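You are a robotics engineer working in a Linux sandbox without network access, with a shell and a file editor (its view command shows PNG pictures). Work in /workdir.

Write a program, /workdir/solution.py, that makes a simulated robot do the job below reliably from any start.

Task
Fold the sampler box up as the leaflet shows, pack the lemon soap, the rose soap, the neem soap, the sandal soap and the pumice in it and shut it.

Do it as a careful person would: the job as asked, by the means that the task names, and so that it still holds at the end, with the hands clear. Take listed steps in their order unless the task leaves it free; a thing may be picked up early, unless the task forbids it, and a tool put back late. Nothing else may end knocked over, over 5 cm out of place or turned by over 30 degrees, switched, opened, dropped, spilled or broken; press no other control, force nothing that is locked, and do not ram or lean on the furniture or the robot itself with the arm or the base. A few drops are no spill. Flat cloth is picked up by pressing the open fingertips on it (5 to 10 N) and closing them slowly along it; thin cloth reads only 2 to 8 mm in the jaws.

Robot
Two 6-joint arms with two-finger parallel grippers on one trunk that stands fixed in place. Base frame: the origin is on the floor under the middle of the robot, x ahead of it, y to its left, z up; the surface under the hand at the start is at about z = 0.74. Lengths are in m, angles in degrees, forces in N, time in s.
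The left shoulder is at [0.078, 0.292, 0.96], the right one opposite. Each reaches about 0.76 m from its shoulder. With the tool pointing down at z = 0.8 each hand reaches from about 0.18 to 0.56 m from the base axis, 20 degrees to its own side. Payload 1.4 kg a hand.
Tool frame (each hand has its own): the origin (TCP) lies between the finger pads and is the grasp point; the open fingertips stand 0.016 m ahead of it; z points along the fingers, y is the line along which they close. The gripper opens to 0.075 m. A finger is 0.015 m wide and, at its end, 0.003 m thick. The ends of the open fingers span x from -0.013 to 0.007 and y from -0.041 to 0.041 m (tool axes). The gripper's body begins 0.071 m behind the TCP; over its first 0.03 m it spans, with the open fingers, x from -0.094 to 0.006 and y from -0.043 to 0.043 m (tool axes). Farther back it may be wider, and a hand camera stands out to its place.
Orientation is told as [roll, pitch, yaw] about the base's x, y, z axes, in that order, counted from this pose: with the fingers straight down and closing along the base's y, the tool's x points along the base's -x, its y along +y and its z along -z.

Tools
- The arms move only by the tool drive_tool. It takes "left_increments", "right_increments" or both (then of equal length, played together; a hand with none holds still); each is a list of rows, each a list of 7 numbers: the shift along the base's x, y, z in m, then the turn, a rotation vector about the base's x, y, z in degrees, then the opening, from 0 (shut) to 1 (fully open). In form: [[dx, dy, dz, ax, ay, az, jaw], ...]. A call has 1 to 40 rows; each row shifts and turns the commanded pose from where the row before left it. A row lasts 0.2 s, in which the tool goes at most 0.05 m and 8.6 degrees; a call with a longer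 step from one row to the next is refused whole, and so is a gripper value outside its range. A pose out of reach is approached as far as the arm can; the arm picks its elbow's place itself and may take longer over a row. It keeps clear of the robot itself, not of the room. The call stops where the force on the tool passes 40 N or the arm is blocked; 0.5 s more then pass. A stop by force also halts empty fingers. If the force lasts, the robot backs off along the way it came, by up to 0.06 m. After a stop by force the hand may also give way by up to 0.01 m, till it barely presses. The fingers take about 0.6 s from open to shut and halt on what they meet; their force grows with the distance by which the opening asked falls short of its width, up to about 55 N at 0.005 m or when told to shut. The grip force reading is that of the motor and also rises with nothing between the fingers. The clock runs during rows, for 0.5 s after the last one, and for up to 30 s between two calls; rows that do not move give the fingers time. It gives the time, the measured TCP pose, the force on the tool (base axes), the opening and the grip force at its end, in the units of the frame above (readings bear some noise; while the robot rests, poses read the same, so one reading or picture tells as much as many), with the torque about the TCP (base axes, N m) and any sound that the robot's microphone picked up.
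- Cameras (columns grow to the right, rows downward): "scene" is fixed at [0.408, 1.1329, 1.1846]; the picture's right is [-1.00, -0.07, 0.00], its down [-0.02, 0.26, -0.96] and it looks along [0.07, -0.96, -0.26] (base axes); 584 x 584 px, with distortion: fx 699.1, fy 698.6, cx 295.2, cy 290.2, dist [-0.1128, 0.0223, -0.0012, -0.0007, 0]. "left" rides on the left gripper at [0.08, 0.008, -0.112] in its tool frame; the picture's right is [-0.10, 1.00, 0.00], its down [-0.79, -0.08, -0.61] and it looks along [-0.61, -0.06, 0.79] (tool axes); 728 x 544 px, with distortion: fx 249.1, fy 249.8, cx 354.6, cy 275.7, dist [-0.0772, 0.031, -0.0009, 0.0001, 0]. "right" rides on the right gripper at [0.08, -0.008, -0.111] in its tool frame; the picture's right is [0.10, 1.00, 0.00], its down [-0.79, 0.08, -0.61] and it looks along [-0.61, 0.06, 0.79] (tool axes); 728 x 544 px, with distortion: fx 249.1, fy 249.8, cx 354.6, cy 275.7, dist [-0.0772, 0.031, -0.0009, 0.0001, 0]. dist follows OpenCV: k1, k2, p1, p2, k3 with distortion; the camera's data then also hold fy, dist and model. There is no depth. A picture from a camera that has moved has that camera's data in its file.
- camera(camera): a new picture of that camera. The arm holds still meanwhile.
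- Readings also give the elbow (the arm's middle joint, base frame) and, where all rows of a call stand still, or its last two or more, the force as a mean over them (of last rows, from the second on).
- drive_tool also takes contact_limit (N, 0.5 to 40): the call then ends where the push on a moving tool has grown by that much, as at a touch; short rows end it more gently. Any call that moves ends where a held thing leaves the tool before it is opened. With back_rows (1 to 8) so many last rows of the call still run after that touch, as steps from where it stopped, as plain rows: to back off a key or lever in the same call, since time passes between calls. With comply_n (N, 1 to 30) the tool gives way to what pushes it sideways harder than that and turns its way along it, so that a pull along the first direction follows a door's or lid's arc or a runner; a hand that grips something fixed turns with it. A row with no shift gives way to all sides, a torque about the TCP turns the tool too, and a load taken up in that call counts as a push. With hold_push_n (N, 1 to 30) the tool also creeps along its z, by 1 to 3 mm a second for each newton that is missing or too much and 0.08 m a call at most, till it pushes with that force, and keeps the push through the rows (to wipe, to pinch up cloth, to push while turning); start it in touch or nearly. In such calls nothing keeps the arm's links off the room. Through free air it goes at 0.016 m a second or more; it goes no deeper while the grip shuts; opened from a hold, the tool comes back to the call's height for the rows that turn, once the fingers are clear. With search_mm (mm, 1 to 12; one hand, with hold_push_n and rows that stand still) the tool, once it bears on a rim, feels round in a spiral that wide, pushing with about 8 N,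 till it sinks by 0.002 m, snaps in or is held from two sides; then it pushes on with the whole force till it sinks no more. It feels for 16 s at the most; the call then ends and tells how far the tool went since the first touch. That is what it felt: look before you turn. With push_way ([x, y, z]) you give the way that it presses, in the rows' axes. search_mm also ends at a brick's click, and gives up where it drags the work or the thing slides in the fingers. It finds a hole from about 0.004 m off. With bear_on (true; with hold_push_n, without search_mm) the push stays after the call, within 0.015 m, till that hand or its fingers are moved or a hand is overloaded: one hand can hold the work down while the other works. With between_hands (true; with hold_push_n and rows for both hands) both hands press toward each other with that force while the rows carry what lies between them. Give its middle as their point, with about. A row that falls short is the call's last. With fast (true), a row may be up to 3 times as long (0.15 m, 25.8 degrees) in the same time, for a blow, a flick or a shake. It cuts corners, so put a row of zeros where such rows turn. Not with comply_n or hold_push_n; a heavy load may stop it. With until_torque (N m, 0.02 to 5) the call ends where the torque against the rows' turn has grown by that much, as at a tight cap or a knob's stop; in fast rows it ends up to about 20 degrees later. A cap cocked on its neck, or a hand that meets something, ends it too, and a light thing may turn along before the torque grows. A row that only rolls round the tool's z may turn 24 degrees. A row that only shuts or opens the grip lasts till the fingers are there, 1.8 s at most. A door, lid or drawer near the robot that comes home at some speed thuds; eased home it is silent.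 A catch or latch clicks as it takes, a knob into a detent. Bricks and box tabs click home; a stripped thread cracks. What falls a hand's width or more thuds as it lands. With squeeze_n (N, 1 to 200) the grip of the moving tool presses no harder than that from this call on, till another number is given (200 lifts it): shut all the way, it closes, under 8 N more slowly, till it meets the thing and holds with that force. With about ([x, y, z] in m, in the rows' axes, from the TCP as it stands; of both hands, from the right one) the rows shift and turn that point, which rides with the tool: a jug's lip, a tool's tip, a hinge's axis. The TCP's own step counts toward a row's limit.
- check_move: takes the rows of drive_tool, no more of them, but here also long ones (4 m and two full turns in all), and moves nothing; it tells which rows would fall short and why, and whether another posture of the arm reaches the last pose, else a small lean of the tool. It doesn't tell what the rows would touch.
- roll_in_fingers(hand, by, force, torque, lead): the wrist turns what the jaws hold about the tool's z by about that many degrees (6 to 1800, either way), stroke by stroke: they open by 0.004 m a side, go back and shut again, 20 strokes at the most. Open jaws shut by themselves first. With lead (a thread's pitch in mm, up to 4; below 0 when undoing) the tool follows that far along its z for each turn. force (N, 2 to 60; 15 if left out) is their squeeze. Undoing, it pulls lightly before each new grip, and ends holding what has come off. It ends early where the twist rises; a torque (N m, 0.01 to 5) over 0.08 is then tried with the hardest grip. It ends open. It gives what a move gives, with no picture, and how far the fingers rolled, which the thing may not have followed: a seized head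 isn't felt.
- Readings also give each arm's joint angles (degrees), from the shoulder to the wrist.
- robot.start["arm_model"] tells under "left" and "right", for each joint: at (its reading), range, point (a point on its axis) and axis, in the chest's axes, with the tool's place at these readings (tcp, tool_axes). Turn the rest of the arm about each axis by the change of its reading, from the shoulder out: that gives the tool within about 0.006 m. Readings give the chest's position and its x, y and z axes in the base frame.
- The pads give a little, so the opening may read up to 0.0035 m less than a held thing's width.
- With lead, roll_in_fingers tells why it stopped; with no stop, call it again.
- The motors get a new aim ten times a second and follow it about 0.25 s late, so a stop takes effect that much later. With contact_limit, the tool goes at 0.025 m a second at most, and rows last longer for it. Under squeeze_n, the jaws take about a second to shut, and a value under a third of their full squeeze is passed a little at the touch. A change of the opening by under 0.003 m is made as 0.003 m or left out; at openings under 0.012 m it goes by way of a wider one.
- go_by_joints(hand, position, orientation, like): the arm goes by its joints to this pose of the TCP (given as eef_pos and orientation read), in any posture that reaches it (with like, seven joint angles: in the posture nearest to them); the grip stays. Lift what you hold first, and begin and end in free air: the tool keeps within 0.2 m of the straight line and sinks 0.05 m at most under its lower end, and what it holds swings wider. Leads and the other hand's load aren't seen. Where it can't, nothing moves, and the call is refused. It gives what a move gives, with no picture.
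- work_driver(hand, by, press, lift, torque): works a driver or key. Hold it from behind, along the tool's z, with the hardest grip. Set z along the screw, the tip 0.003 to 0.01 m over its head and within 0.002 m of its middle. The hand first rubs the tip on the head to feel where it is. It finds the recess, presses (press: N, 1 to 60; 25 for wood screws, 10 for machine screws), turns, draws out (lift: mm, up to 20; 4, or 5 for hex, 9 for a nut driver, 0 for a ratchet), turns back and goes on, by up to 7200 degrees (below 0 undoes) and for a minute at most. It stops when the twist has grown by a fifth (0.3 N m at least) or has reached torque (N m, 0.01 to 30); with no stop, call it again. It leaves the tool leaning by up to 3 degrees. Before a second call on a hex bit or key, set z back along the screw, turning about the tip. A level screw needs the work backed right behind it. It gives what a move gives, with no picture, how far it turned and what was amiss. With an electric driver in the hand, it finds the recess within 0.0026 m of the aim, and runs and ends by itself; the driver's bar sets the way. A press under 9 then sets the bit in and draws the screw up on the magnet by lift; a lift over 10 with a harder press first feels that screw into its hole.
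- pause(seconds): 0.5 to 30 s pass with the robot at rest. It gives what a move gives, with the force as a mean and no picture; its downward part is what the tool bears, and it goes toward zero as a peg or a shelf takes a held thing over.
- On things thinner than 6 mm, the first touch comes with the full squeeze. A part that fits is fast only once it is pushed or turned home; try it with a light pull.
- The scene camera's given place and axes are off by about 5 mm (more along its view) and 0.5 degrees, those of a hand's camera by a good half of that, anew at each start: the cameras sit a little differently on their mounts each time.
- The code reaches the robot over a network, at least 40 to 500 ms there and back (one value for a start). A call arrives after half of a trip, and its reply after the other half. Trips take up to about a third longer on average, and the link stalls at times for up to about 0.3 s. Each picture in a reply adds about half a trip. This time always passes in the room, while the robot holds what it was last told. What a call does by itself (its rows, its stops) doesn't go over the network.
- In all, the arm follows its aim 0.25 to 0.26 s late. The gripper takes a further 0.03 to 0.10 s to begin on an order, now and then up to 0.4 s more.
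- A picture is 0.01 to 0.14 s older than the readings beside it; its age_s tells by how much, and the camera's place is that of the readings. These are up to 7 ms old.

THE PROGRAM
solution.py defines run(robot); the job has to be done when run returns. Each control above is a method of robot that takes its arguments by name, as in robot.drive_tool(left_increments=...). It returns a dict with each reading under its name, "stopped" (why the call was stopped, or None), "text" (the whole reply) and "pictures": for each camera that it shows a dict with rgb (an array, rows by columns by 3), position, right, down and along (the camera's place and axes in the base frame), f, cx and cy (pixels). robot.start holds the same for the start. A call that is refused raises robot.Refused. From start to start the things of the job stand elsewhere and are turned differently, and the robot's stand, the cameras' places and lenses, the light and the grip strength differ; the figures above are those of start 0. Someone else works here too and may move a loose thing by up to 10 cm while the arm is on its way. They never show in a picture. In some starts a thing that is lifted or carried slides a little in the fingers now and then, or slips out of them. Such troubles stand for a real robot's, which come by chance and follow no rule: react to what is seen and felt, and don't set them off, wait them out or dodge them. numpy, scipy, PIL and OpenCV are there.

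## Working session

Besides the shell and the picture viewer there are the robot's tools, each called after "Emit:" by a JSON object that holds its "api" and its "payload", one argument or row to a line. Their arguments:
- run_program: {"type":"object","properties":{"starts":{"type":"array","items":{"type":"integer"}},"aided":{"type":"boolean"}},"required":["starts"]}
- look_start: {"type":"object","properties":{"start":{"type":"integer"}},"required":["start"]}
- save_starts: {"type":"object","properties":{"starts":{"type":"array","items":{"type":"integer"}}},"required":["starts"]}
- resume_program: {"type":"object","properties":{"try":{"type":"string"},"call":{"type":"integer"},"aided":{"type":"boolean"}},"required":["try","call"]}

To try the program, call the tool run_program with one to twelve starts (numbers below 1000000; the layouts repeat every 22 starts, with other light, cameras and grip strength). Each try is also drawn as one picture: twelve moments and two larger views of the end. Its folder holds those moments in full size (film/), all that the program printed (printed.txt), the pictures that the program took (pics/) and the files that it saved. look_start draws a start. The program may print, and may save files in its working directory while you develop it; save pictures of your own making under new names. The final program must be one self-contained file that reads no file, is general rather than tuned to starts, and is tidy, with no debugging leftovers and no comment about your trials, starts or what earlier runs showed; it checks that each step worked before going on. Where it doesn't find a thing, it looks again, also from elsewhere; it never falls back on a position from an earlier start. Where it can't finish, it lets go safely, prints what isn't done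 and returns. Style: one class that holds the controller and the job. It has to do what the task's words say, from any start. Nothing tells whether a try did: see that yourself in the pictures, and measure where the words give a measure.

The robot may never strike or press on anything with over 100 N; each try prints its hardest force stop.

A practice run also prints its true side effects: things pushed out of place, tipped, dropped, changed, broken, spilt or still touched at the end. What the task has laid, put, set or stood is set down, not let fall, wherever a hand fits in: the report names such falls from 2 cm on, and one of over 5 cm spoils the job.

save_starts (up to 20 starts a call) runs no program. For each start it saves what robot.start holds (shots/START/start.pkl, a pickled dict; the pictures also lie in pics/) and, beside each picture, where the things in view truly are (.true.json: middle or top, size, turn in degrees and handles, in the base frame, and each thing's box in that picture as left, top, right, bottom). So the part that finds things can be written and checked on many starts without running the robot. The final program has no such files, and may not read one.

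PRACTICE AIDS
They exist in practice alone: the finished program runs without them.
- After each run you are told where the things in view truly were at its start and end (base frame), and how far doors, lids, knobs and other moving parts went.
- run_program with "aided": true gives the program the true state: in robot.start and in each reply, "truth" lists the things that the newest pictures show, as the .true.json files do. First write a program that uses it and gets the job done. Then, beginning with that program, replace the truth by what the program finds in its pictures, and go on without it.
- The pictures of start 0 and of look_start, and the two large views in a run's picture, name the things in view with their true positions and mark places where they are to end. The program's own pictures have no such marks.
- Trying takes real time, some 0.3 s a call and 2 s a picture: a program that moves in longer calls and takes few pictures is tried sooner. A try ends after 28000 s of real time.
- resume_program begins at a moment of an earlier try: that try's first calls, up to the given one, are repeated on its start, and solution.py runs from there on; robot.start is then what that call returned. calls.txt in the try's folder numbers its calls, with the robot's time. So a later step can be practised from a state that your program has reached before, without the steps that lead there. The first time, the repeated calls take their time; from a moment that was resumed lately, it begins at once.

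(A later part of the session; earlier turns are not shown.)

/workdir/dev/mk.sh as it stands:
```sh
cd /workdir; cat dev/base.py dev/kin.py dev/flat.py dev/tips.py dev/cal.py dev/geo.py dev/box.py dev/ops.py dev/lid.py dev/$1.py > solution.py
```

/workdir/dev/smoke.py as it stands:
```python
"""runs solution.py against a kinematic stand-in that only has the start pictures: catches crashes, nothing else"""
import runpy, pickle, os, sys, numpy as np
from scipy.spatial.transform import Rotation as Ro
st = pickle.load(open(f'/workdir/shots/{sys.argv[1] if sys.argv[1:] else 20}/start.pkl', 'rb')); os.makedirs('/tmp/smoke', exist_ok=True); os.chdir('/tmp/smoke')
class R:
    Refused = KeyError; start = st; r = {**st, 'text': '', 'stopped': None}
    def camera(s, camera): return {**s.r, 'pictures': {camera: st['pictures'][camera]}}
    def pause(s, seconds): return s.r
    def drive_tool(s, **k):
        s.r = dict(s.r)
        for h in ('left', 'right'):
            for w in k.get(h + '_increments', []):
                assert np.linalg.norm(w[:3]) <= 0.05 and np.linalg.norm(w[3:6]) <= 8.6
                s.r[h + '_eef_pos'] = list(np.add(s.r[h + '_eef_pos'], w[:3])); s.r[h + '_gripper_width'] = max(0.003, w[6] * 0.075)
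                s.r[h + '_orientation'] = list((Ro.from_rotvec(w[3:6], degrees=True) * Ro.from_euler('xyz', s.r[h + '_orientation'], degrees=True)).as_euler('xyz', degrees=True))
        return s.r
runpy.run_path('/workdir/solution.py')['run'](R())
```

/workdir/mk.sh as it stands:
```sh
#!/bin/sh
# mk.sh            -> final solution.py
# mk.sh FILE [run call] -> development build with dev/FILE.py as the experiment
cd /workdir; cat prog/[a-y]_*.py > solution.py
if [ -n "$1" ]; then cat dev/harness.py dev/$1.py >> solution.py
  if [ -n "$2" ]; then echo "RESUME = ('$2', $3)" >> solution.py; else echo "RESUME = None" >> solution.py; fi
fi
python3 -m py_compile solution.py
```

Emit:
{"api": "resume_program", "payload": {
  "try": "126_start181",
  "call": 222,
  "aided": true
}}

```text
start 181: the program ran to its end; ended at 590 s after 67 calls; force stops 0; side effects: none; picture: runs/130_start181/film.png
truly, at the start (base frame, m): sampler box middle [0.314, -0.044, 0.741], turned -85.0 degrees; lemon soap middle [0.5, 0.256, 0.749], turned -23.0 degrees; sampler box inside top [0.315, -0.044, 0.743], turned -85.0 degrees; rose soap middle [0.33, -0.234, 0.749], turned -56.0 degrees; neem soap middle [0.275, 0.207, 0.749], turned -58.0 degrees; sandal soap middle [0.569, -0.26, 0.749], turned -25.0 degrees; pumice middle [0.38, 0.165, 0.749], turned -73.0 degrees; sampler box left side middle [0.305, 0.061, 0.741], turned to -0.0 degrees (shut 90.0, open 0.0); sampler box right side middle [0.322, -0.15, 0.741], turned to -0.0 degrees (shut 90.0, open 0.0); sampler box right front ear middle [0.232, -0.158, 0.741], turned to -0.0 degrees (shut 90.0, open 0.0); sampler box left front ear middle [0.215, 0.054, 0.741], turned to -0.0 degrees (shut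 90.0, open 0.0); sampler box left back ear middle [0.393, 0.069, 0.741], turned to 0.0 degrees (shut 90.0, open 0.0); sampler box right back ear middle [0.411, -0.143, 0.741], turned to 0.0 degrees (shut 90.0, open 0.0); sampler box front wall middle [0.225, -0.052, 0.741], turned to -0.0 degrees (shut 90.0, open 0.0); sampler box wall top middle [0.197, -0.054, 0.741], turned to -0.0 degrees (shut 90.0, open 0.0); sampler box back wall middle [0.403, -0.037, 0.741], turned to -0.0 degrees (shut 90.0, open 0.0)
truly, at the end (base frame, m): sampler box middle [0.401, 0.018, 0.741], turned -90.0 degrees; lemon soap middle [0.5, 0.256, 0.749], turned -23.0 degrees; sampler box inside top [0.403, 0.018, 0.743], turned -90.0 degrees; neem soap middle [0.275, 0.207, 0.749], turned -58.0 degrees; sandal soap middle [0.569, -0.26, 0.749], turned -25.0 degrees; pumice middle [0.38, 0.213, 0.749], turned 0.0 degrees; sampler box wall top middle [0.339, 0.017, 0.791], turned to 83.9 degrees (shut 90.0, open 0.0); sampler box right side middle [0.402, -0.064, 0.766], turned to 90.1 degrees (shut 90.0, open 0.0); sampler box inner wall middle [0.343, 0.017, 0.767], turned to 95.2 degrees (shut 90.0, open 0.0); sampler box right back ear middle [0.462, -0.036, 0.766], turned to 91.0 degrees (shut 90.0, open 0.0); sampler box front wall middle [0.336, 0.017, 0.766], turned to 89.4 degrees (shut 90.0, open 0.0); sampler box left back ear middle [0.463, 0.072, 0.766], turned to 87.0 degrees (shut 90.0, open 0.0); sampler box left side middle [0.4, 0.099, 0.766], turned to 90.4 degrees (shut 90.0, open 0.0); sampler box back wall middle [0.489, 0.018, 0.749], turned to 18.5 degrees (shut 90.0, open 0.0); sampler box lid middle [0.569, 0.019, 0.776], turned to 0.1 degrees (shut 90.0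, open 0.0); sampler box right lid wing middle [0.572, -0.076, 0.777], turned to 0.2 degrees (shut 90.0, open 0.0)
truly, parts that move: sampler box left side turns from 90 (shut) to 0 (open) degrees: -0 at the start, -0 to 90.4 on the way, 90.4 at the end; sampler box right side turns from 90 (shut) to 0 (open) degrees: -0 at the start, -0 to 90.1 on the way, 90.1 at the end; sampler box right front ear turns from 90 (shut) to 0 (open) degrees: -0 at the start, -0 to 90 on the way, 89.6 at the end; sampler box left front ear turns from 90 (shut) to 0 (open) degrees: -0 at the start, -0 to 90 on the way, 89.6 at the end; sampler box left back ear turns from 90 (shut) to 0 (open) degrees: 0 at the start, 0 to 87.7 on the way, 87 at the end; sampler box right back ear turns from 90 (shut) to 0 (open) degrees: 0 at the start, 0 to 91.8 on the way, 91 at the end; sampler box front wall turns from 90 (shut) to 0 (open) degrees: -0 at the start, -0 to 90.5 on the way, 89.4 at the end; sampler box wall top turns from 90 (shut) to 0 (open) degrees: -0 at the start, -1.6 to 98 on the way, 83.9 at the end
```

```bash
cd /workdir; d=$(ls -d runs/* | tail -1); echo $d; cat $d/log.txt | cut -c1-190 | sed -E 's/ (sl|sr|fl|fr|bl|br)[-0-9]+~?(\([-0-9?]+\))?//g' | grep -E '=====|LOOK|roll_front:..<|TROUBLE|EXC|END|click' | cut -c1-130 | head -30
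```

```text
runs/130_start181
#228 t469 inspect:5 LOOK left ok 225/253 s7 0.2s [395,13,0 e-2,-4,+0.6] F14(55?) T-2(45?) I-2(35?)
#231 t475 inspect:5 LOOK right ok 230/254 s17 0.2s [395,13,0 e-1,-3,+0.3] F14 T-2(45?) I-2(35?)
#235 t481 inspect:5 LOOK left ok 215/239 s15 0.5s [395,13,0 e-1,-3,+0.5] F14 T-2(45?) I-2(35?) P0~(4)
#239 t487 inspect:5 LOOK right ok 205/232 s14 0.2s [395,13,0 e-1,-3,+0.4] F14(18) T-2(45?) I-2(35?) P0~(4)
#239 t487 ===== lock the front wall [395,13,0 e-1,-3,+0.4] F14(18) T-2 P0~(4)
#243 t503 approach:4<grip_side:8 LOOK left ok 202/241 s4 0.1s [395,13,0 e-0,-3,+0.4] F14(19) T-2 P0~(4)
#250 t512 approach:4<roll_front:34 LOOK right ok 154/192 s12 0.1s [395,18,0 e-1,-2,+0.0] F14 T-2 I-2 P0~(4)
#251 t514 roll_front:39<lock_front:12 r@-177,-37,11 w0.0 g39 F0,-0,1 [395,18,0] F14 
#252 t514 roll_front:40<lock_front:12 r@-172,-38,9 w0.0 g40 F-0,1,-1 [395,18,0] F14 
#253 t521 roll_front:41<lock_front:12 r@-68,-39,93 w0.0 g40 F-2,-1,0 [396,18,0] F83 T7 I6 
#254 t527 roll_front:43<lock_front:12 r@-48,-38,39 w44.6 F-1,0,4 [396,18,1] F90 T90 I11 B2 
#255 t529 roll_front:44<lock_front:12 r@-50,-38,32 w30.7 F-1,-2,3 [396,18,1] F90 T98 I35 
#264 t540 approach:4<lock_front:28 LOOK left ok 129/131 s3 0.1s [396,18,1 e-0,-1,-0.2] F90 T71 I109 B2~ P0~(4)
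#269 t548 lock_front:34 r@-63,-36,14 w9.4 g10 F-1,-0,6 [396,18,1] F90 T84 I96 !heard: click, click
#274 t558 inspect:5<lock_front:43 LOOK right ok 256/283 s10 0.1s [396,18,1 e-0,-2,-0.4] B2~ P0~(4)
#274 t558 ===== crease the back wall [396,18,1 e-0,-2,-0.4] B2~ P0~(4)
#278 t566 approach:4<grip_side:8 LOOK left ok 160/191 s12 0.1s [396,18,1 e-1,-2,-0.3] B2 P0~(3)
#289 t590 inspect:5<crease_wall:15 LOOK right ok 235/261 s12 1.4s [401,18,0 e-1,-2,+0.5] B18~ P0~
#289 t590 END [401,18,0 e-1,-2,+0.5] B18~ P0~
```

```bash
cd /workdir && sh mk.sh && cp solution.py dev/final_v6.py && awk 'length>120' solution.py | wc -l && python3 dev/smoke.py | tail -1 | cut -c1-60
```

```text
0
Not done: make room; fold the left side up; fold the right s
```

Emit:
{"api": "run_program", "payload": {
  "starts": [190,191,192,193,194,195,196,197,198,199,200,201],
  "aided": false
}}

```text
start 190: the program ran to its end; ended at 904 s after 467 calls; force stops 0; side effects: none; picture: runs/131_start190/film.png
truly, at the start (base frame, m): sampler box middle [0.453, -0.155, 0.741], turned -100.0 degrees; lemon soap middle [0.709, 0.011, 0.749], turned 147.0 degrees; sampler box inside top [0.454, -0.155, 0.743], turned -100.0 degrees; rose soap middle [0.427, -0.352, 0.749], turned 37.0 degrees; neem soap middle [0.569, 0.017, 0.749], turned -59.0 degrees; sandal soap middle [0.524, -0.386, 0.749], turned 147.0 degrees; pumice middle [0.384, 0.109, 0.749], turned 50.0 degrees; sampler box right front ear middle [0.345, -0.244, 0.741], turned to -0.0 degrees (shut 90.0, open 0.0); sampler box right side middle [0.435, -0.259, 0.741], turned to -0.0 degrees (shut 90.0, open 0.0); sampler box front wall middle [0.365, -0.139, 0.741], turned to -0.0 degrees (shut 90.0,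 open 0.0); sampler box wall top middle [0.337, -0.135, 0.741], turned to -0.0 degrees (shut 90.0, open 0.0); sampler box inner wall middle [0.31, -0.13, 0.741], turned to -0.0 degrees (shut 90.0, open 0.0); sampler box right back ear middle [0.522, -0.274, 0.741], turned to 0.0 degrees (shut 90.0, open 0.0); sampler box back wall middle [0.541, -0.17, 0.741], turned to -0.0 degrees (shut 90.0, open 0.0); sampler box left front ear middle [0.382, -0.035, 0.741], turned to -0.0 degrees (shut 90.0, open 0.0); sampler box left side middle [0.471, -0.05, 0.741], turned to -0.0 degrees (shut 90.0, open 0.0)
truly, at the end (base frame, m): sampler box middle [0.364, -0.079, 0.741], turned -87.0 degrees; sampler box left side middle [0.359, 0.003, 0.766], turned to 89.1 degrees (shut 90.0, open 0.0); sampler box left lid wing middle [0.363, -0.005, 0.774], turned to 99.2 degrees (shut 90.0, open 0.0); sampler box right side middle [0.368, -0.16, 0.766], turned to 90.5 degrees (shut 90.0, open 0.0); sampler box right lid wing middle [0.372, -0.152, 0.774], turned to 99.6 degrees (shut 90.0, open 0.0); red tray middle [0.402, -0.58, 0.754], turned -90.0 degrees; sampler box left back ear middle [0.422, -0.021, 0.766], turned to 89.5 degrees (shut 90.0, open 0.0); sampler box wall top middle [0.302, -0.082, 0.791], turned to 80.5 degrees (shut 90.0, open 0.0); sampler box lid flap middle [0.31, -0.082, 0.773], turned to 88.0 degrees (shut 90.0, open 0.0); sampler box front wall middle [0.299, -0.083, 0.766], turned to 89.5 degrees (shut 90.0, open 0.0); sampler box inner wall middle [0.306, -0.082, 0.767], turned to 98.5 degrees (shut 90.0, open 0.0); sampler box lid middle [0.371, -0.078, 0.792], turned to 91.5 degrees (shut 90.0, open 0.0); sampler box back wall middle [0.429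, -0.075, 0.766], turned to 87.4 degrees (shut 90.0, open 0.0); bristle head middle [0.565, -0.525, 0.758], turned -90.0 degrees; drain grid middle [0.635, -0.445, 0.748], turned -90.0 degrees; drip dish middle [0.575, -0.63, 0.756], turned -90.0 degrees
truly, parts that move: sampler box right front ear turns from 90 (shut) to 0 (open) degrees: -0 at the start, -48 to 150.6 on the way, 89.6 at the end; sampler box right side turns from 90 (shut) to 0 (open) degrees: -0 at the start, -0 to 151.7 on the way, 90.5 at the end; sampler box front wall turns from 90 (shut) to 0 (open) degrees: -0 at the start, -0.1 to 90.5 on the way, 89.5 at the end; sampler box wall top turns from 90 (shut) to 0 (open) degrees: -0 at the start, -0 to 97.6 on the way, 80.5 at the end; sampler box inner wall turns from 90 (shut) to 0 (open) degrees: -0 at the start, -0 to 106.5 on the way, 98.5 at the end; sampler box right back ear turns from 90 (shut) to 0 (open) degrees: 0 at the start, -47.9 to 153.1 on the way, 89.5 at the end; sampler box back wall turns from 90 (shut) to 0 (open) degrees: -0 at the start, -0.7 to 90.5 on the way, 87.4 at the end; sampler box left front ear turns from 90 (shut) to 0 (open) degrees: -0 at the start, -40.1 to 153.2 on the way, 89.6 at the end
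Trouble while trying to make room: stopped in row 2 (left hand): the held thing left the tool; the commanded pose is now the measured one

start 191: the program ran to its end; ended at 951 s after 470 calls; force stops 0; side effects: none; picture: runs/131_start191/film.png
truly, at the start (base frame, m): sampler box middle [0.322, -0.09, 0.741], turned -82.0 degrees; lemon soap middle [0.262, 0.107, 0.749], turned 105.0 degrees; sampler box inside top [0.323, -0.09, 0.743], turned -82.0 degrees; rose soap middle [0.557, -0.259, 0.749], turned -156.0 degrees; neem soap middle [0.21, 0.196, 0.749], turned 178.0 degrees; sandal soap middle [0.425, -0.266, 0.749], turned 31.0 degrees; pumice middle [0.537, 0.097, 0.749], turned -12.0 degrees; sampler box right side middle [0.337, -0.195, 0.741], turned to -0.0 degrees (shut 90.0, open 0.0); sampler box right front ear middle [0.247, -0.208, 0.741], turned to -0.0 degrees (shut 90.0, open 0.0); sampler box front wall middle [0.233, -0.102, 0.741], turned to -0.0 degrees (shut 90.0, open 0.0); sampler box wall top middle [0.206, -0.106, 0.741], turned to -0.0 degrees (shut 90.0, open 0.0); sampler box inner wall middle [0.179, -0.11, 0.741], turned to -0.0 degrees (shut 90.0, open 0.0); sampler box right back ear middle [0.424, -0.183, 0.741], turned to 0.0 degrees (shut 90.0, open 0.0); sampler box back wall middle [0.41, -0.078, 0.741], turned to -0.0 degrees (shut 90.0, open 0.0); sampler box left side middle [0.307, 0.015, 0.741], turned to -0.0 degrees (shut 90.0, open 0.0); sampler box left front ear middle [0.217, 0.002, 0.741], turned to -0.0 degrees (shut 90.0, open 0.0)
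truly, at the end (base frame, m): red tray middle [0.302, -0.53, 0.754], turned -90.0 degrees; sampler box right side middle [0.368, -0.168, 0.766], turned to 89.5 degrees (shut 90.0, open 0.0); sampler box right lid wing middle [0.372, -0.16, 0.772], turned to 100.1 degrees (shut 90.0, open 0.0); bristle head middle [0.465, -0.475, 0.758], turned -90.0 degrees; sampler box left side middle [0.366, -0.005, 0.766], turned to 89.9 degrees (shut 90.0, open 0.0); sampler box left lid wing middle [0.371, -0.012, 0.772], turned to 99.8 degrees (shut 90.0, open 0.0); drain grid middle [0.535, -0.395, 0.748], turned -90.0 degrees; sampler box wall top middle [0.306, -0.087, 0.791], turned to 85.8 degrees (shut 90.0, open 0.0); sampler box front wall middle [0.302, -0.087, 0.766], turned to 89.4 degrees (shut 90.0, open 0.0); sampler box lid flap middle [0.314, -0.087, 0.769], turned to 86.3 degrees (shut 90.0, open 0.0); sampler box inner wall middle [0.31, -0.087, 0.767], turned to 93.3 degrees (shut 90.0, open 0.0); sampler box left back ear middle [0.428, -0.031, 0.766], turned to 89.4 degrees (shut 90.0, open 0.0); sampler box lid middle [0.374, -0.086, 0.79], turned to 93.4 degrees (shut 90.0, open 0.0); drip dish middle [0.475, -0.58, 0.756], turned -90.0 degrees; soap chamber middle [0.555, -0.49, 0.759], turned -90.0 degrees; sampler box back wall middle [0.433, -0.085, 0.766], turned to 87.5 degrees (shut 90.0, open 0.0)
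truly, parts that move: sampler box right side turns from 90 (shut) to 0 (open) degrees: -0 at the start, -0 to 155.8 on the way, 89.5 at the end; sampler box right front ear turns from 90 (shut) to 0 (open) degrees: -0 at the start, -62.3 to 151.7 on the way, 89.6 at the end; sampler box front wall turns from 90 (shut) to 0 (open) degrees: -0 at the start, -0 to 90.4 on the way, 89.4 at the end; sampler box wall top turns from 90 (shut) to 0 (open) degrees: -0 at the start, -0 to 97.6 on the way, 85.8 at the end; sampler box inner wall turns from 90 (shut) to 0 (open) degrees: -0 at the start, -0 to 110.9 on the way, 93.3 at the end; sampler box right back ear turns from 90 (shut) to 0 (open) degrees: 0 at the start, -58.6 to 153.8 on the way, 89.4 at the end; sampler box back wall turns from 90 (shut) to 0 (open) degrees: -0 at the start, -0.8 to 90.5 on the way, 87.5 at the end; sampler box left side turns from 90 (shut) to 0 (open) degrees: -0 at the start, -0 to 154.1 on the way, 89.9 at the end
Trouble while trying to pack the soaps and the pumice: stopped in row 7 (left hand): the held thing left the tool; the commanded pose is now the measured one

start 192: the program ran to its end; ended at 1173 s after 579 calls; force stops 0; side effects: none; picture: runs/131_start192/film.png
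truly, at the start (base frame, m): sampler box middle [0.447, -0.135, 0.741], turned -77.0 degrees; lemon soap middle [0.535, 0.078, 0.749], turned -174.0 degrees; sampler box inside top [0.449, -0.134, 0.743], turned -77.0 degrees; rose soap middle [0.383, -0.357, 0.749], turned -8.0 degrees; neem soap middle [0.418, 0.091, 0.749], turned -72.0 degrees; sandal soap middle [0.592, -0.308, 0.749], turned -141.0 degrees; pumice middle [0.297, 0.046, 0.749], turned 86.0 degrees; sampler box right front ear middle [0.383, -0.259, 0.741], turned to -0.0 degrees (shut 90.0, open 0.0); sampler box wall top middle [0.333, -0.161, 0.741], turned to -0.0 degrees (shut 90.0, open 0.0); sampler box inner wall middle [0.306, -0.168, 0.741], turned to -0.0 degrees (shut 90.0, open 0.0); sampler box front wall middle [0.36, -0.155, 0.741], turned to -0.0 degrees (shut 90.0, open 0.0); sampler box right side middle [0.471, -0.238, 0.741], turned to -0.0 degrees (shut 90.0, open 0.0); sampler box right back ear middle [0.558, -0.218, 0.741], turned to 0.0 degrees (shut 90.0, open 0.0); sampler box left front ear middle [0.335, -0.052, 0.741], turned to -0.0 degrees (shut 90.0, open 0.0); sampler box back wall middle [0.534, -0.114, 0.741], turned to -0.0 degrees (shut 90.0, open 0.0); sampler box left side middle [0.423, -0.031, 0.741], turned to -0.0 degrees (shut 90.0, open 0.0)
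truly, at the end (base frame, m): sampler box middle [0.364, -0.065, 0.741], turned -93.0 degrees; lemon soap middle [0.393, -0.024, 0.752], turned 176.0 degrees; sampler box inside top [0.366, -0.065, 0.743], turned -93.0 degrees; rose soap middle [0.389, -0.11, 0.752], turned -3.0 degrees; neem soap middle [0.396, 0.038, 0.749], turned -3.0 degrees; sandal soap middle [0.592, -0.308, 0.749], turned -141.0 degrees; pumice middle [0.296, 0.131, 0.749], turned -179.0 degrees; sampler box right side middle [0.36, -0.146, 0.766], turned to 90.3 degrees (shut 90.0, open 0.0); sampler box left side middle [0.369, 0.016, 0.766], turned to 90.2 degrees (shut 90.0, open 0.0); red tray middle [0.352, -0.58, 0.754], turned -90.0 degrees; sampler box right lid wing middle [0.481, -0.145, 0.836], turned to 100.0 degrees (shut 90.0, open 0.0); sampler box right back ear middle [0.424, -0.122, 0.766], turned to 88.1 degrees (shut 90.0, open 0.0); sampler box wall top middle [0.303, -0.062, 0.791], turned to 80.7 degrees (shut 90.0, open 0.0); sampler box left back ear middle [0.43, -0.014, 0.766], turned to 86.6 degrees (shut 90.0, open 0.0); sampler box left lid wing middle [0.489, 0.002, 0.836], turned to 100.7 degrees (shut 90.0, open 0.0); sampler box front wall middle [0.3, -0.061, 0.766], turned to 89.5 degrees (shut 90.0, open 0.0)
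truly, parts that move: sampler box right front ear turns from 90 (shut) to 0 (open) degrees: -0 at the start, -63.9 to 154.9 on the way, 89.6 at the end; sampler box wall top turns from 90 (shut) to 0 (open) degrees: -0 at the start, -0 to 97.6 on the way, 80.7 at the end; sampler box inner wall turns from 90 (shut) to 0 (open) degrees: -0 at the start, -0 to 109.9 on the way, 98.3 at the end; sampler box front wall turns from 90 (shut) to 0 (open) degrees: -0 at the start, -0 to 90.3 on the way, 89.5 at the end; sampler box right side turns from 90 (shut) to 0 (open) degrees: -0 at the start, -0 to 156.2 on the way, 90.3 at the end; sampler box right back ear turns from 90 (shut) to 0 (open) degrees: 0 at the start, -59.3 to 152.7 on the way, 88.1 at the end; sampler box left front ear turns from 90 (shut) to 0 (open) degrees: -0 at the start, -55.7 to 150.4 on the way, 89.6 at the end; sampler box back wall turns from 90 (shut) to 0 (open) degrees: -0 at the start, -0.7 to 90.5 on the way, 42.3 at the end
Trouble while trying to make room: stopped in row 2 (left hand): the held thing left the tool; the commanded pose is now the measured one
Trouble while trying to pack the soaps and the pumice: stopped in row 6 (left hand): the held thing left the tool; the commanded pose is now the measured one
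Not done: pack the soaps and the pumice; shut the lid; press the lid home

start 193: the program ran to its end; ended at 878 s after 455 calls; force stops 0; side effects: none; picture: runs/131_start193/film.png
truly, at the start (base frame, m): sampler box middle [0.432, 0.033, 0.741], turned -107.0 degrees; lemon soap middle [0.433, 0.296, 0.749], turned 15.0 degrees; sampler box inside top [0.434, 0.033, 0.743], turned -107.0 degrees; rose soap middle [0.403, -0.143, 0.749], turned 98.0 degrees; neem soap middle [0.347, 0.272, 0.749], turned 120.0 degrees; sandal soap middle [0.543, -0.215, 0.749], turned -87.0 degrees; pumice middle [0.63, 0.264, 0.749], turned -3.0 degrees; red tray middle [0.402, -0.43, 0.754], turned -90.0 degrees; sampler box left front ear middle [0.378, 0.162, 0.741], turned to -0.0 degrees (shut 90.0, open 0.0); sampler box left side middle [0.464, 0.135, 0.741], turned to -0.0 degrees (shut 90.0, open 0.0); sampler box wall top middle [0.321, 0.069, 0.741], turned to -0.0 degrees (shut 90.0, open 0.0); sampler box front wall middle [0.347, 0.06, 0.741], turned to -0.0 degrees (shut 90.0, open 0.0); sampler box inner wall middle [0.294, 0.077, 0.741], turned to 0.0 degrees (shut 90.0, open 0.0); sampler box left back ear middle [0.549, 0.108, 0.741], turned to 0.0 degrees (shut 90.0, open 0.0); drip dish middle [0.575, -0.48, 0.756], turned -90.0 degrees; bristle head middle [0.565, -0.375, 0.758], turned -90.0 degrees
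truly, at the end (base frame, m): sampler box middle [0.363, 0.053, 0.741], turned -93.0 degrees; rose soap middle [0.384, 0.009, 0.752], turned -3.0 degrees; neem soap middle [0.339, 0.088, 0.752], turned 85.0 degrees; sandal soap middle [0.388, 0.053, 0.752], turned -5.0 degrees; pumice middle [0.337, 0.022, 0.752], turned -94.0 degrees; sampler box right side middle [0.358, -0.028, 0.766], turned to 89.3 degrees (shut 90.0, open 0.0); sampler box right lid wing middle [0.363, -0.021, 0.772], turned to 99.6 degrees (shut 90.0, open 0.0); sampler box left side middle [0.367, 0.134, 0.766], turned to 90.6 degrees (shut 90.0, open 0.0); sampler box left lid wing middle [0.371, 0.127, 0.772], turned to 100.1 degrees (shut 90.0, open 0.0); red tray middle [0.402, -0.43, 0.754], turned -90.0 degrees; sampler box right back ear middle [0.421, -0.004, 0.766], turned to 89.4 degrees (shut 90.0, open 0.0); sampler box wall top middle [0.301, 0.057, 0.791], turned to 88.8 degrees (shut 90.0, open 0.0); sampler box lid flap middle [0.31, 0.056, 0.77], turned to 86.7 degrees (shut 90.0, open 0.0); sampler box inner wall middle [0.305, 0.056, 0.766], turned to 90.4 degrees (shut 90.0, open 0.0); sampler box front wall middle [0.298, 0.057, 0.766], turned to 89.4 degrees (shut 90.0, open 0.0); sampler box lid middle [0.37, 0.053, 0.79], turned to 92.9 degrees (shut 90.0, open 0.0)
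truly, parts that move: sampler box left front ear turns from 90 (shut) to 0 (open) degrees: -0 at the start, -52.5 to 152.2 on the way, 89.6 at the end; sampler box left side turns from 90 (shut) to 0 (open) degrees: -0 at the start, -0 to 152.9 on the way, 90.6 at the end; sampler box wall top turns from 90 (shut) to 0 (open) degrees: -0 at the start, -0 to 97.4 on the way, 88.8 at the end; sampler box front wall turns from 90 (shut) to 0 (open) degrees: -0 at the start, -0.1 to 90 on the way, 89.4 at the end; sampler box inner wall turns from 90 (shut) to 0 (open) degrees: 0 at the start, 0 to 111 on the way, 90.4 at the end; sampler box left back ear turns from 90 (shut) to 0 (open) degrees: 0 at the start, -52.5 to 156.5 on the way, 89.5 at the end; sampler box right front ear turns from 90 (shut) to 0 (open) degrees: -0 at the start, -40.6 to 152.5 on the way, 89.6 at the end; sampler box right side turns from 90 (shut) to 0 (open) degrees: -0 at the start, -0 to 149.7 on the way, 89.3 at the end
Trouble while trying to pack the soaps and the pumice: stopped in row 1 (right hand): the held thing left the tool; the commanded pose is now the measured one

start 194: the program ran to its end; ended at 894 s after 457 calls; force stops 0; side effects: none; picture: runs/131_start194/film.png
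truly, at the start (base frame, m): sampler box middle [0.294, -0.065, 0.741], turned -106.0 degrees; lemon soap middle [0.54, 0.086, 0.749], turned -39.0 degrees; sampler box inside top [0.296, -0.065, 0.743], turned -106.0 degrees; rose soap middle [0.567, -0.248, 0.749], turned 110.0 degrees; neem soap middle [0.333, 0.188, 0.749], turned -40.0 degrees; sandal soap middle [0.249, -0.272, 0.749], turned -139.0 degrees; pumice middle [0.524, 0.184, 0.749], turned 78.0 degrees; sampler box right side middle [0.266, -0.167, 0.741], turned to -0.0 degrees (shut 90.0, open 0.0); sampler box back wall middle [0.38, -0.089, 0.741], turned to -0.0 degrees (shut 90.0, open 0.0); sampler box right back ear middle [0.351, -0.191, 0.741], turned to 0.0 degrees (shut 90.0, open 0.0); sampler box front wall middle [0.208, -0.041, 0.741], turned to -0.0 degrees (shut 90.0, open 0.0); sampler box right front ear middle [0.179, -0.143, 0.741], turned to -0.0 degrees (shut 90.0, open 0.0); sampler box left front ear middle [0.236, 0.062, 0.741], turned to -0.0 degrees (shut 90.0, open 0.0); sampler box left side middle [0.323, 0.037, 0.741], turned to -0.0 degrees (shut 90.0, open 0.0); sampler box wall top middle [0.182, -0.033, 0.741], turned to -0.0 degrees (shut 90.0, open 0.0); sampler box lid middle [0.461, -0.111, 0.741], turned to -0.0 degrees (shut 90.0, open 0.0)
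truly, at the end (base frame, m): red tray middle [0.302, -0.53, 0.754], turned -90.0 degrees; bristle head middle [0.465, -0.475, 0.758], turned -90.0 degrees; sampler box left side middle [0.357, 0.017, 0.766], turned to 90.0 degrees (shut 90.0, open 0.0); sampler box left lid wing middle [0.361, 0.009, 0.773], turned to 99.8 degrees (shut 90.0, open 0.0); sampler box right side middle [0.36, -0.146, 0.766], turned to 89.3 degrees (shut 90.0, open 0.0); sampler box right lid wing middle [0.364, -0.138, 0.773], turned to 99.6 degrees (shut 90.0, open 0.0); drain grid middle [0.535, -0.395, 0.748], turned -90.0 degrees; sampler box wall top middle [0.297, -0.066, 0.791], turned to 85.1 degrees (shut 90.0, open 0.0); sampler box lid flap middle [0.305, -0.066, 0.771], turned to 87.5 degrees (shut 90.0, open 0.0); sampler box inner wall middle [0.301, -0.066, 0.767], turned to 94.0 degrees (shut 90.0, open 0.0); sampler box front wall middle [0.294, -0.066, 0.766], turned to 89.4 degrees (shut 90.0, open 0.0); sampler box lid middle [0.366, -0.064, 0.791], turned to 92.1 degrees (shut 90.0, open 0.0); drip dish middle [0.475, -0.58, 0.756], turned -90.0 degrees; soap chamber middle [0.555, -0.49, 0.759], turned -90.0 degrees; sampler box back wall middle [0.424, -0.063, 0.766], turned to 87.4 degrees (shut 90.0, open 0.0)
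truly, parts that move: sampler box right side turns from 90 (shut) to 0 (open) degrees: -0 at the start, -0 to 156.1 on the way, 89.3 at the end; sampler box back wall turns from 90 (shut) to 0 (open) degrees: -0 at the start, -1.3 to 90.5 on the way, 87.4 at the end; sampler box right back ear turns from 90 (shut) to 0 (open) degrees: 0 at the start, -60.5 to 155.7 on the way, 89.4 at the end; sampler box front wall turns from 90 (shut) to 0 (open) degrees: -0 at the start, -0.1 to 90.5 on the way, 89.4 at the end; sampler box right front ear turns from 90 (shut) to 0 (open) degrees: -0 at the start, -63.6 to 153.6 on the way, 89.6 at the end; sampler box left front ear turns from 90 (shut) to 0 (open) degrees: -0 at the start, -60.1 to 150.9 on the way, 89.6 at the end; sampler box left side turns from 90 (shut) to 0 (open) degrees: -0 at the start, -0 to 155.1 on the way, 90 at the end; sampler box wall top turns from 90 (shut) to 0 (open) degrees: -0 at the start, -0 to 97.8 on the way, 85.1 at the end

start 195: the program ran to its end; ended at 931 s after 436 calls; force stops 0; side effects: none; picture: runs/131_start195/film.png
truly, at the start (base frame, m): sampler box middle [0.396, 0.035, 0.741], turned -104.0 degrees; lemon soap middle [0.503, 0.334, 0.749], turned 13.0 degrees; sampler box inside top [0.398, 0.034, 0.743], turned -104.0 degrees; rose soap middle [0.383, -0.178, 0.749], turned -13.0 degrees; neem soap middle [0.607, 0.293, 0.749], turned -144.0 degrees; sandal soap middle [0.485, -0.22, 0.749], turned -87.0 degrees; pumice middle [0.376, 0.251, 0.749], turned -40.0 degrees; red tray middle [0.352, -0.38, 0.754], turned -90.0 degrees; drip dish middle [0.525, -0.43, 0.756], turned -90.0 degrees; bristle head middle [0.515, -0.325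, 0.758], turned -90.0 degrees; push cap middle [0.615, -0.425, 0.75], turned -90.0 degrees; soap chamber middle [0.605, -0.34, 0.759], turned -90.0 degrees; drain grid middle [0.585, -0.245, 0.748], turned -90.0 degrees; sampler box right back ear middle [0.456, -0.09, 0.741], turned to 0.0 degrees (shut 90.0, open 0.0)
truly, at the end (base frame, m): sampler box middle [0.361, 0.039, 0.741], turned -94.0 degrees; rose soap middle [0.385, -0.004, 0.752], turned -5.0 degrees; neem soap middle [0.335, 0.011, 0.752], turned -96.0 degrees; sandal soap middle [0.388, 0.04, 0.752], turned -5.0 degrees; red tray middle [0.352, -0.38, 0.754], turned -90.0 degrees; sampler box left side middle [0.367, 0.121, 0.766], turned to 90.1 degrees (shut 90.0, open 0.0); sampler box right side middle [0.355, -0.042, 0.766], turned to 90.0 degrees (shut 90.0, open 0.0); sampler box left lid wing middle [0.371, 0.113, 0.771], turned to 100.2 degrees (shut 90.0, open 0.0); bristle head middle [0.515, -0.325, 0.758], turned -90.0 degrees; sampler box wall top middle [0.3, 0.044, 0.791], turned to 81.8 degrees (shut 90.0, open 0.0); sampler box left back ear middle [0.426, 0.089, 0.766], turned to 89.5 degrees (shut 90.0, open 0.0); sampler box front wall middle [0.297, 0.044, 0.766], turned to 89.5 degrees (shut 90.0, open 0.0); sampler box inner wall middle [0.304, 0.043, 0.767], turned to 97.2 degrees (shut 90.0, open 0.0); sampler box lid flap middle [0.308, 0.043, 0.767], turned to 85.5 degrees (shut 90.0, open 0.0); sampler box lid middle [0.368, 0.039, 0.789], turned to 94.3 degrees (shut 90.0, open 0.0); drip dish middle [0.525, -0.43, 0.756], turned -90.0 degrees
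truly, parts that move: sampler box right back ear turns from 90 (shut) to 0 (open) degrees: 0 at the start, -57.1 to 153.6 on the way, 89.4 at the end; sampler box left front ear turns from 90 (shut) to 0 (open) degrees: -0 at the start, -63.2 to 150.5 on the way, 89.6 at the end; sampler box left side turns from 90 (shut) to 0 (open) degrees: -0 at the start, -0 to 156 on the way, 90.1 at the end; sampler box inner wall turns from 90 (shut) to 0 (open) degrees: -0 at the start, -0 to 109.5 on the way, 97.2 at the end; sampler box wall top turns from 90 (shut) to 0 (open) degrees: -0 at the start, -0 to 98 on the way, 81.8 at the end; sampler box front wall turns from 90 (shut) to 0 (open) degrees: -0 at the start, -0 to 90.5 on the way, 89.5 at the end; sampler box right side turns from 90 (shut) to 0 (open) degrees: -0 at the start, -0 to 155.4 on the way, 90 at the end; sampler box right front ear turns from 90 (shut) to 0 (open) degrees: -0 at the start, -61.3 to 152.4 on the way, 89.6 at the end
Trouble while trying to fold the right side up: the box is not to be seen
Trouble while trying to fold the right side up: the box is not to be seen
Trouble while trying to fold the right side up: the box is not to be seen

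start 196: the program ran to its end; ended at 860 s after 438 calls; force stops 0; side effects: none; picture: runs/131_start196/film.png
truly, at the start (base frame, m): sampler box middle [0.349, -0.086, 0.741], turned -91.0 degrees; lemon soap middle [0.315, 0.197, 0.749], turned 10.0 degrees; sampler box inside top [0.35, -0.086, 0.743], turned -91.0 degrees; rose soap middle [0.394, -0.285, 0.749], turned 177.0 degrees; neem soap middle [0.589, 0.128, 0.749], turned 51.0 degrees; sandal soap middle [0.283, -0.295, 0.749], turned -59.0 degrees; pumice middle [0.36, 0.101, 0.749], turned -167.0 degrees; sampler box right side middle [0.347, -0.192, 0.741], turned to -0.0 degrees (shut 90.0, open 0.0); sampler box right back ear middle [0.436, -0.193, 0.741], turned to 0.0 degrees (shut 90.0, open 0.0); sampler box right front ear middle [0.257, -0.19, 0.741], turned to -0.0 degrees (shut 90.0, open 0.0); sampler box back wall middle [0.438, -0.087, 0.741], turned to -0.0 degrees (shut 90.0, open 0.0); sampler box front wall middle [0.259, -0.084, 0.741], turned to -0.0 degrees (shut 90.0, open 0.0); sampler box wall top middle [0.232, -0.084, 0.741], turned to -0.0 degrees (shut 90.0, open 0.0); sampler box right lid wing middle [0.523, -0.183, 0.741], turned to 0.0 degrees (shut 90.0, open 0.0); sampler box inner wall middle [0.204, -0.083, 0.741], turned to 0.0 degrees (shut 90.0, open 0.0); sampler box left front ear middle [0.26, 0.022, 0.741], turned to -0.0 degrees (shut 90.0, open 0.0)
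truly, at the end (base frame, m): red tray middle [0.302, -0.53, 0.754], turned -90.0 degrees; bristle head middle [0.465, -0.475, 0.758], turned -90.0 degrees; sampler box left side middle [0.344, -0.009, 0.766], turned to 89.9 degrees (shut 90.0, open 0.0); sampler box right side middle [0.353, -0.171, 0.766], turned to 90.7 degrees (shut 90.0, open 0.0); sampler box left lid wing middle [0.348, -0.016, 0.773], turned to 99.6 degrees (shut 90.0, open 0.0); sampler box right lid wing middle [0.357, -0.164, 0.773], turned to 99.8 degrees (shut 90.0, open 0.0); drain grid middle [0.535, -0.395, 0.748], turned -90.0 degrees; sampler box left back ear middle [0.407, -0.033, 0.766], turned to 89.4 degrees (shut 90.0, open 0.0); drip dish middle [0.475, -0.58, 0.756], turned -90.0 degrees; sampler box wall top middle [0.287, -0.094, 0.791], turned to 83.9 degrees (shut 90.0, open 0.0); sampler box lid flap middle [0.295, -0.093, 0.77], turned to 87.1 degrees (shut 90.0, open 0.0); sampler box front wall middle [0.284, -0.094, 0.766], turned to 89.4 degrees (shut 90.0, open 0.0); sampler box inner wall middle [0.291, -0.094, 0.767], turned to 95.2 degrees (shut 90.0, open 0.0); sampler box lid middle [0.355, -0.09, 0.79], turned to 92.5 degrees (shut 90.0, open 0.0); soap chamber middle [0.555, -0.49, 0.759], turned -90.0 degrees; sampler box back wall middle [0.414, -0.086, 0.766], turned to 87.5 degrees (shut 90.0, open 0.0)
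truly, parts that move: sampler box right side turns from 90 (shut) to 0 (open) degrees: -0 at the start, -0 to 154.6 on the way, 90.7 at the end; sampler box right back ear turns from 90 (shut) to 0 (open) degrees: 0 at the start, -58.2 to 156.1 on the way, 89.5 at the end; sampler box right front ear turns from 90 (shut) to 0 (open) degrees: -0 at the start, -58.2 to 154.4 on the way, 89.6 at the end; sampler box back wall turns from 90 (shut) to 0 (open) degrees: -0 at the start, -2 to 90.5 on the way, 87.5 at the end; sampler box front wall turns from 90 (shut) to 0 (open) degrees: -0 at the start, -0 to 90.2 on the way, 89.4 at the end; sampler box wall top turns from 90 (shut) to 0 (open) degrees: -0 at the start, -0 to 97.6 on the way, 83.9 at the end; sampler box right lid wing turns from 90 (shut) to 0 (open) degrees: 0 at the start, -0.4 to 172 on the way, 99.8 at the end; sampler box inner wall turns from 90 (shut) to 0 (open) degrees: 0 at the start, 0 to 111.1 on the way, 95.2 at the end

start 197: the program ran to its end; ended at 897 s after 495 calls; force stops 0; side effects: none; picture: runs/131_start197/film.png
truly, at the start (base frame, m): sampler box middle [0.466, -0.124, 0.741], turned -121.0 degrees; lemon soap middle [0.419, 0.082, 0.749], turned 40.0 degrees; sampler box inside top [0.467, -0.125, 0.743], turned -121.0 degrees; rose soap middle [0.522, -0.41, 0.749], turned 44.0 degrees; neem soap middle [0.542, 0.071, 0.749], turned 70.0 degrees; sandal soap middle [0.424, -0.34, 0.749], turned -32.0 degrees; pumice middle [0.62, 0.054, 0.749], turned 37.0 degrees; red tray middle [0.452, -0.58, 0.754], turned -90.0 degrees; bristle head middle [0.615, -0.525, 0.758], turned -90.0 degrees; drip dish middle [0.625, -0.63, 0.756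], turned -90.0 degrees
truly, at the end (base frame, m): sampler box left side middle [0.4, 0.037, 0.766], turned to 90.1 degrees (shut 90.0, open 0.0); sampler box left lid wing middle [0.405, 0.03, 0.771], turned to 99.8 degrees (shut 90.0, open 0.0); sampler box right side middle [0.397, -0.126, 0.766], turned to 90.4 degrees (shut 90.0, open 0.0); sampler box wall top middle [0.337, -0.043, 0.791], turned to 87.7 degrees (shut 90.0, open 0.0); sampler box front wall middle [0.334, -0.043, 0.766], turned to 89.4 degrees (shut 90.0, open 0.0); sampler box inner wall middle [0.341, -0.043, 0.767], turned to 91.5 degrees (shut 90.0, open 0.0); sampler box lid flap middle [0.345, -0.043, 0.767], turned to 85.5 degrees (shut 90.0, open 0.0); sampler box lid middle [0.406, -0.044, 0.789], turned to 94.2 degrees (shut 90.0, open 0.0); red tray middle [0.452, -0.58, 0.754], turned -90.0 degrees; sampler box back wall middle [0.464, -0.045, 0.766], turned to 87.6 degrees (shut 90.0, open 0.0); bristle head middle [0.615, -0.525, 0.758], turned -90.0 degrees; drain grid middle [0.685, -0.445, 0.748], turned -90.0 degrees
truly, parts that move: sampler box right side turns from 90 (shut) to 0 (open) degrees: -0 at the start, -0 to 155.2 on the way, 90.4 at the end; sampler box right front ear turns from 90 (shut) to 0 (open) degrees: -0 at the start, -60.2 to 151.3 on the way, 89.6 at the end; sampler box right back ear turns from 90 (shut) to 0 (open) degrees: 0 at the start, -60.2 to 154.7 on the way, 89.5 at the end; sampler box right lid wing turns from 90 (shut) to 0 (open) degrees: 0 at the start, 0 to 172 on the way, 100.1 at the end; sampler box front wall turns from 90 (shut) to 0 (open) degrees: -0 at the start, -0.1 to 90.1 on the way, 89.4 at the end; sampler box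 wall top turns from 90 (shut) to 0 (open) degrees: -0 at the start, -0 to 98 on the way, 87.7 at the end; sampler box back wall turns from 90 (shut) to 0 (open) degrees: -0 at the start, -0.7 to 90.5 on the way, 87.6 at the end; sampler box inner wall turns from 90 (shut) to 0 (open) degrees: -0 at the start, -0 to 110.6 on the way, 91.5 at the end
Trouble while trying to shut the lid: the lid has slipped from the finger

start 198: the program ran to its end; ended at 849 s after 444 calls; force stops 0; side effects: sandal soap was let fall 5 cm into its place; picture: runs/131_start198/film.png
truly, at the start (base frame, m): sampler box middle [0.43, -0.001, 0.741], turned -89.0 degrees; lemon soap middle [0.334, 0.196, 0.749], turned 147.0 degrees; sampler box inside top [0.432, -0.001, 0.743], turned -89.0 degrees; rose soap middle [0.461, -0.212, 0.749], turned -100.0 degrees; neem soap middle [0.627, 0.235, 0.749], turned 140.0 degrees; sandal soap middle [0.368, -0.192, 0.749], turned -151.0 degrees; pumice middle [0.493, 0.192, 0.749], turned -55.0 degrees; red tray middle [0.402, -0.43, 0.754], turned -90.0 degrees; sampler box left front ear middle [0.339, 0.104, 0.741], turned to -0.0 degrees (shut 90.0, open 0.0); drip dish middle [0.575, -0.48, 0.756], turned -90.0 degrees; sampler box left side middle [0.429, 0.105, 0.741], turned to -0.0 degrees (shut 90.0, open 0.0); bristle head middle [0.565, -0.375, 0.758], turned -90.0 degrees; sampler box inner wall middle [0.285, -0.002, 0.741], turned to -0.0 degrees (shut 90.0, open 0.0); sampler box wall top middle [0.313, -0.002, 0.741], turned to -0.0 degrees (shut 90.0, open 0.0); sampler box front wall middle [0.341, -0.002, 0.741], turned to -0.0 degrees (shut 90.0, open 0.0); sampler box left back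 ear middle [0.518, 0.106, 0.741], turned to 0.0 degrees (shut 90.0, open 0.0)
truly, at the end (base frame, m): red tray middle [0.402, -0.43, 0.754], turned -90.0 degrees; sampler box left side middle [0.36, 0.085, 0.766], turned to 90.2 degrees (shut 90.0, open 0.0); sampler box left lid wing middle [0.364, 0.077, 0.773], turned to 99.8 degrees (shut 90.0, open 0.0); sampler box right side middle [0.366, -0.078, 0.766], turned to 90.3 degrees (shut 90.0, open 0.0); sampler box right lid wing middle [0.37, -0.071, 0.773], turned to 99.8 degrees (shut 90.0, open 0.0); sampler box left back ear middle [0.422, 0.059, 0.766], turned to 89.4 degrees (shut 90.0, open 0.0); sampler box wall top middle [0.302, 0.001, 0.791], turned to 82.3 degrees (shut 90.0, open 0.0); sampler box lid flap middle [0.31, 0.001, 0.77], turned to 87.1 degrees (shut 90.0, open 0.0); sampler box front wall middle [0.298, 0.001, 0.766], turned to 89.5 degrees (shut 90.0, open 0.0); sampler box inner wall middle [0.305, 0.001, 0.767], turned to 96.8 degrees (shut 90.0, open 0.0); sampler box lid middle [0.37, 0.003, 0.79], turned to 92.6 degrees (shut 90.0, open 0.0); bristle head middle [0.565, -0.375, 0.758], turned -90.0 degrees; sampler box back wall middle [0.429, 0.006, 0.766], turned to 87.5 degrees (shut 90.0, open 0.0); drain grid middle [0.635, -0.295, 0.748], turned -90.0 degrees; soap chamber middle [0.655, -0.39, 0.759], turned -90.0 degrees
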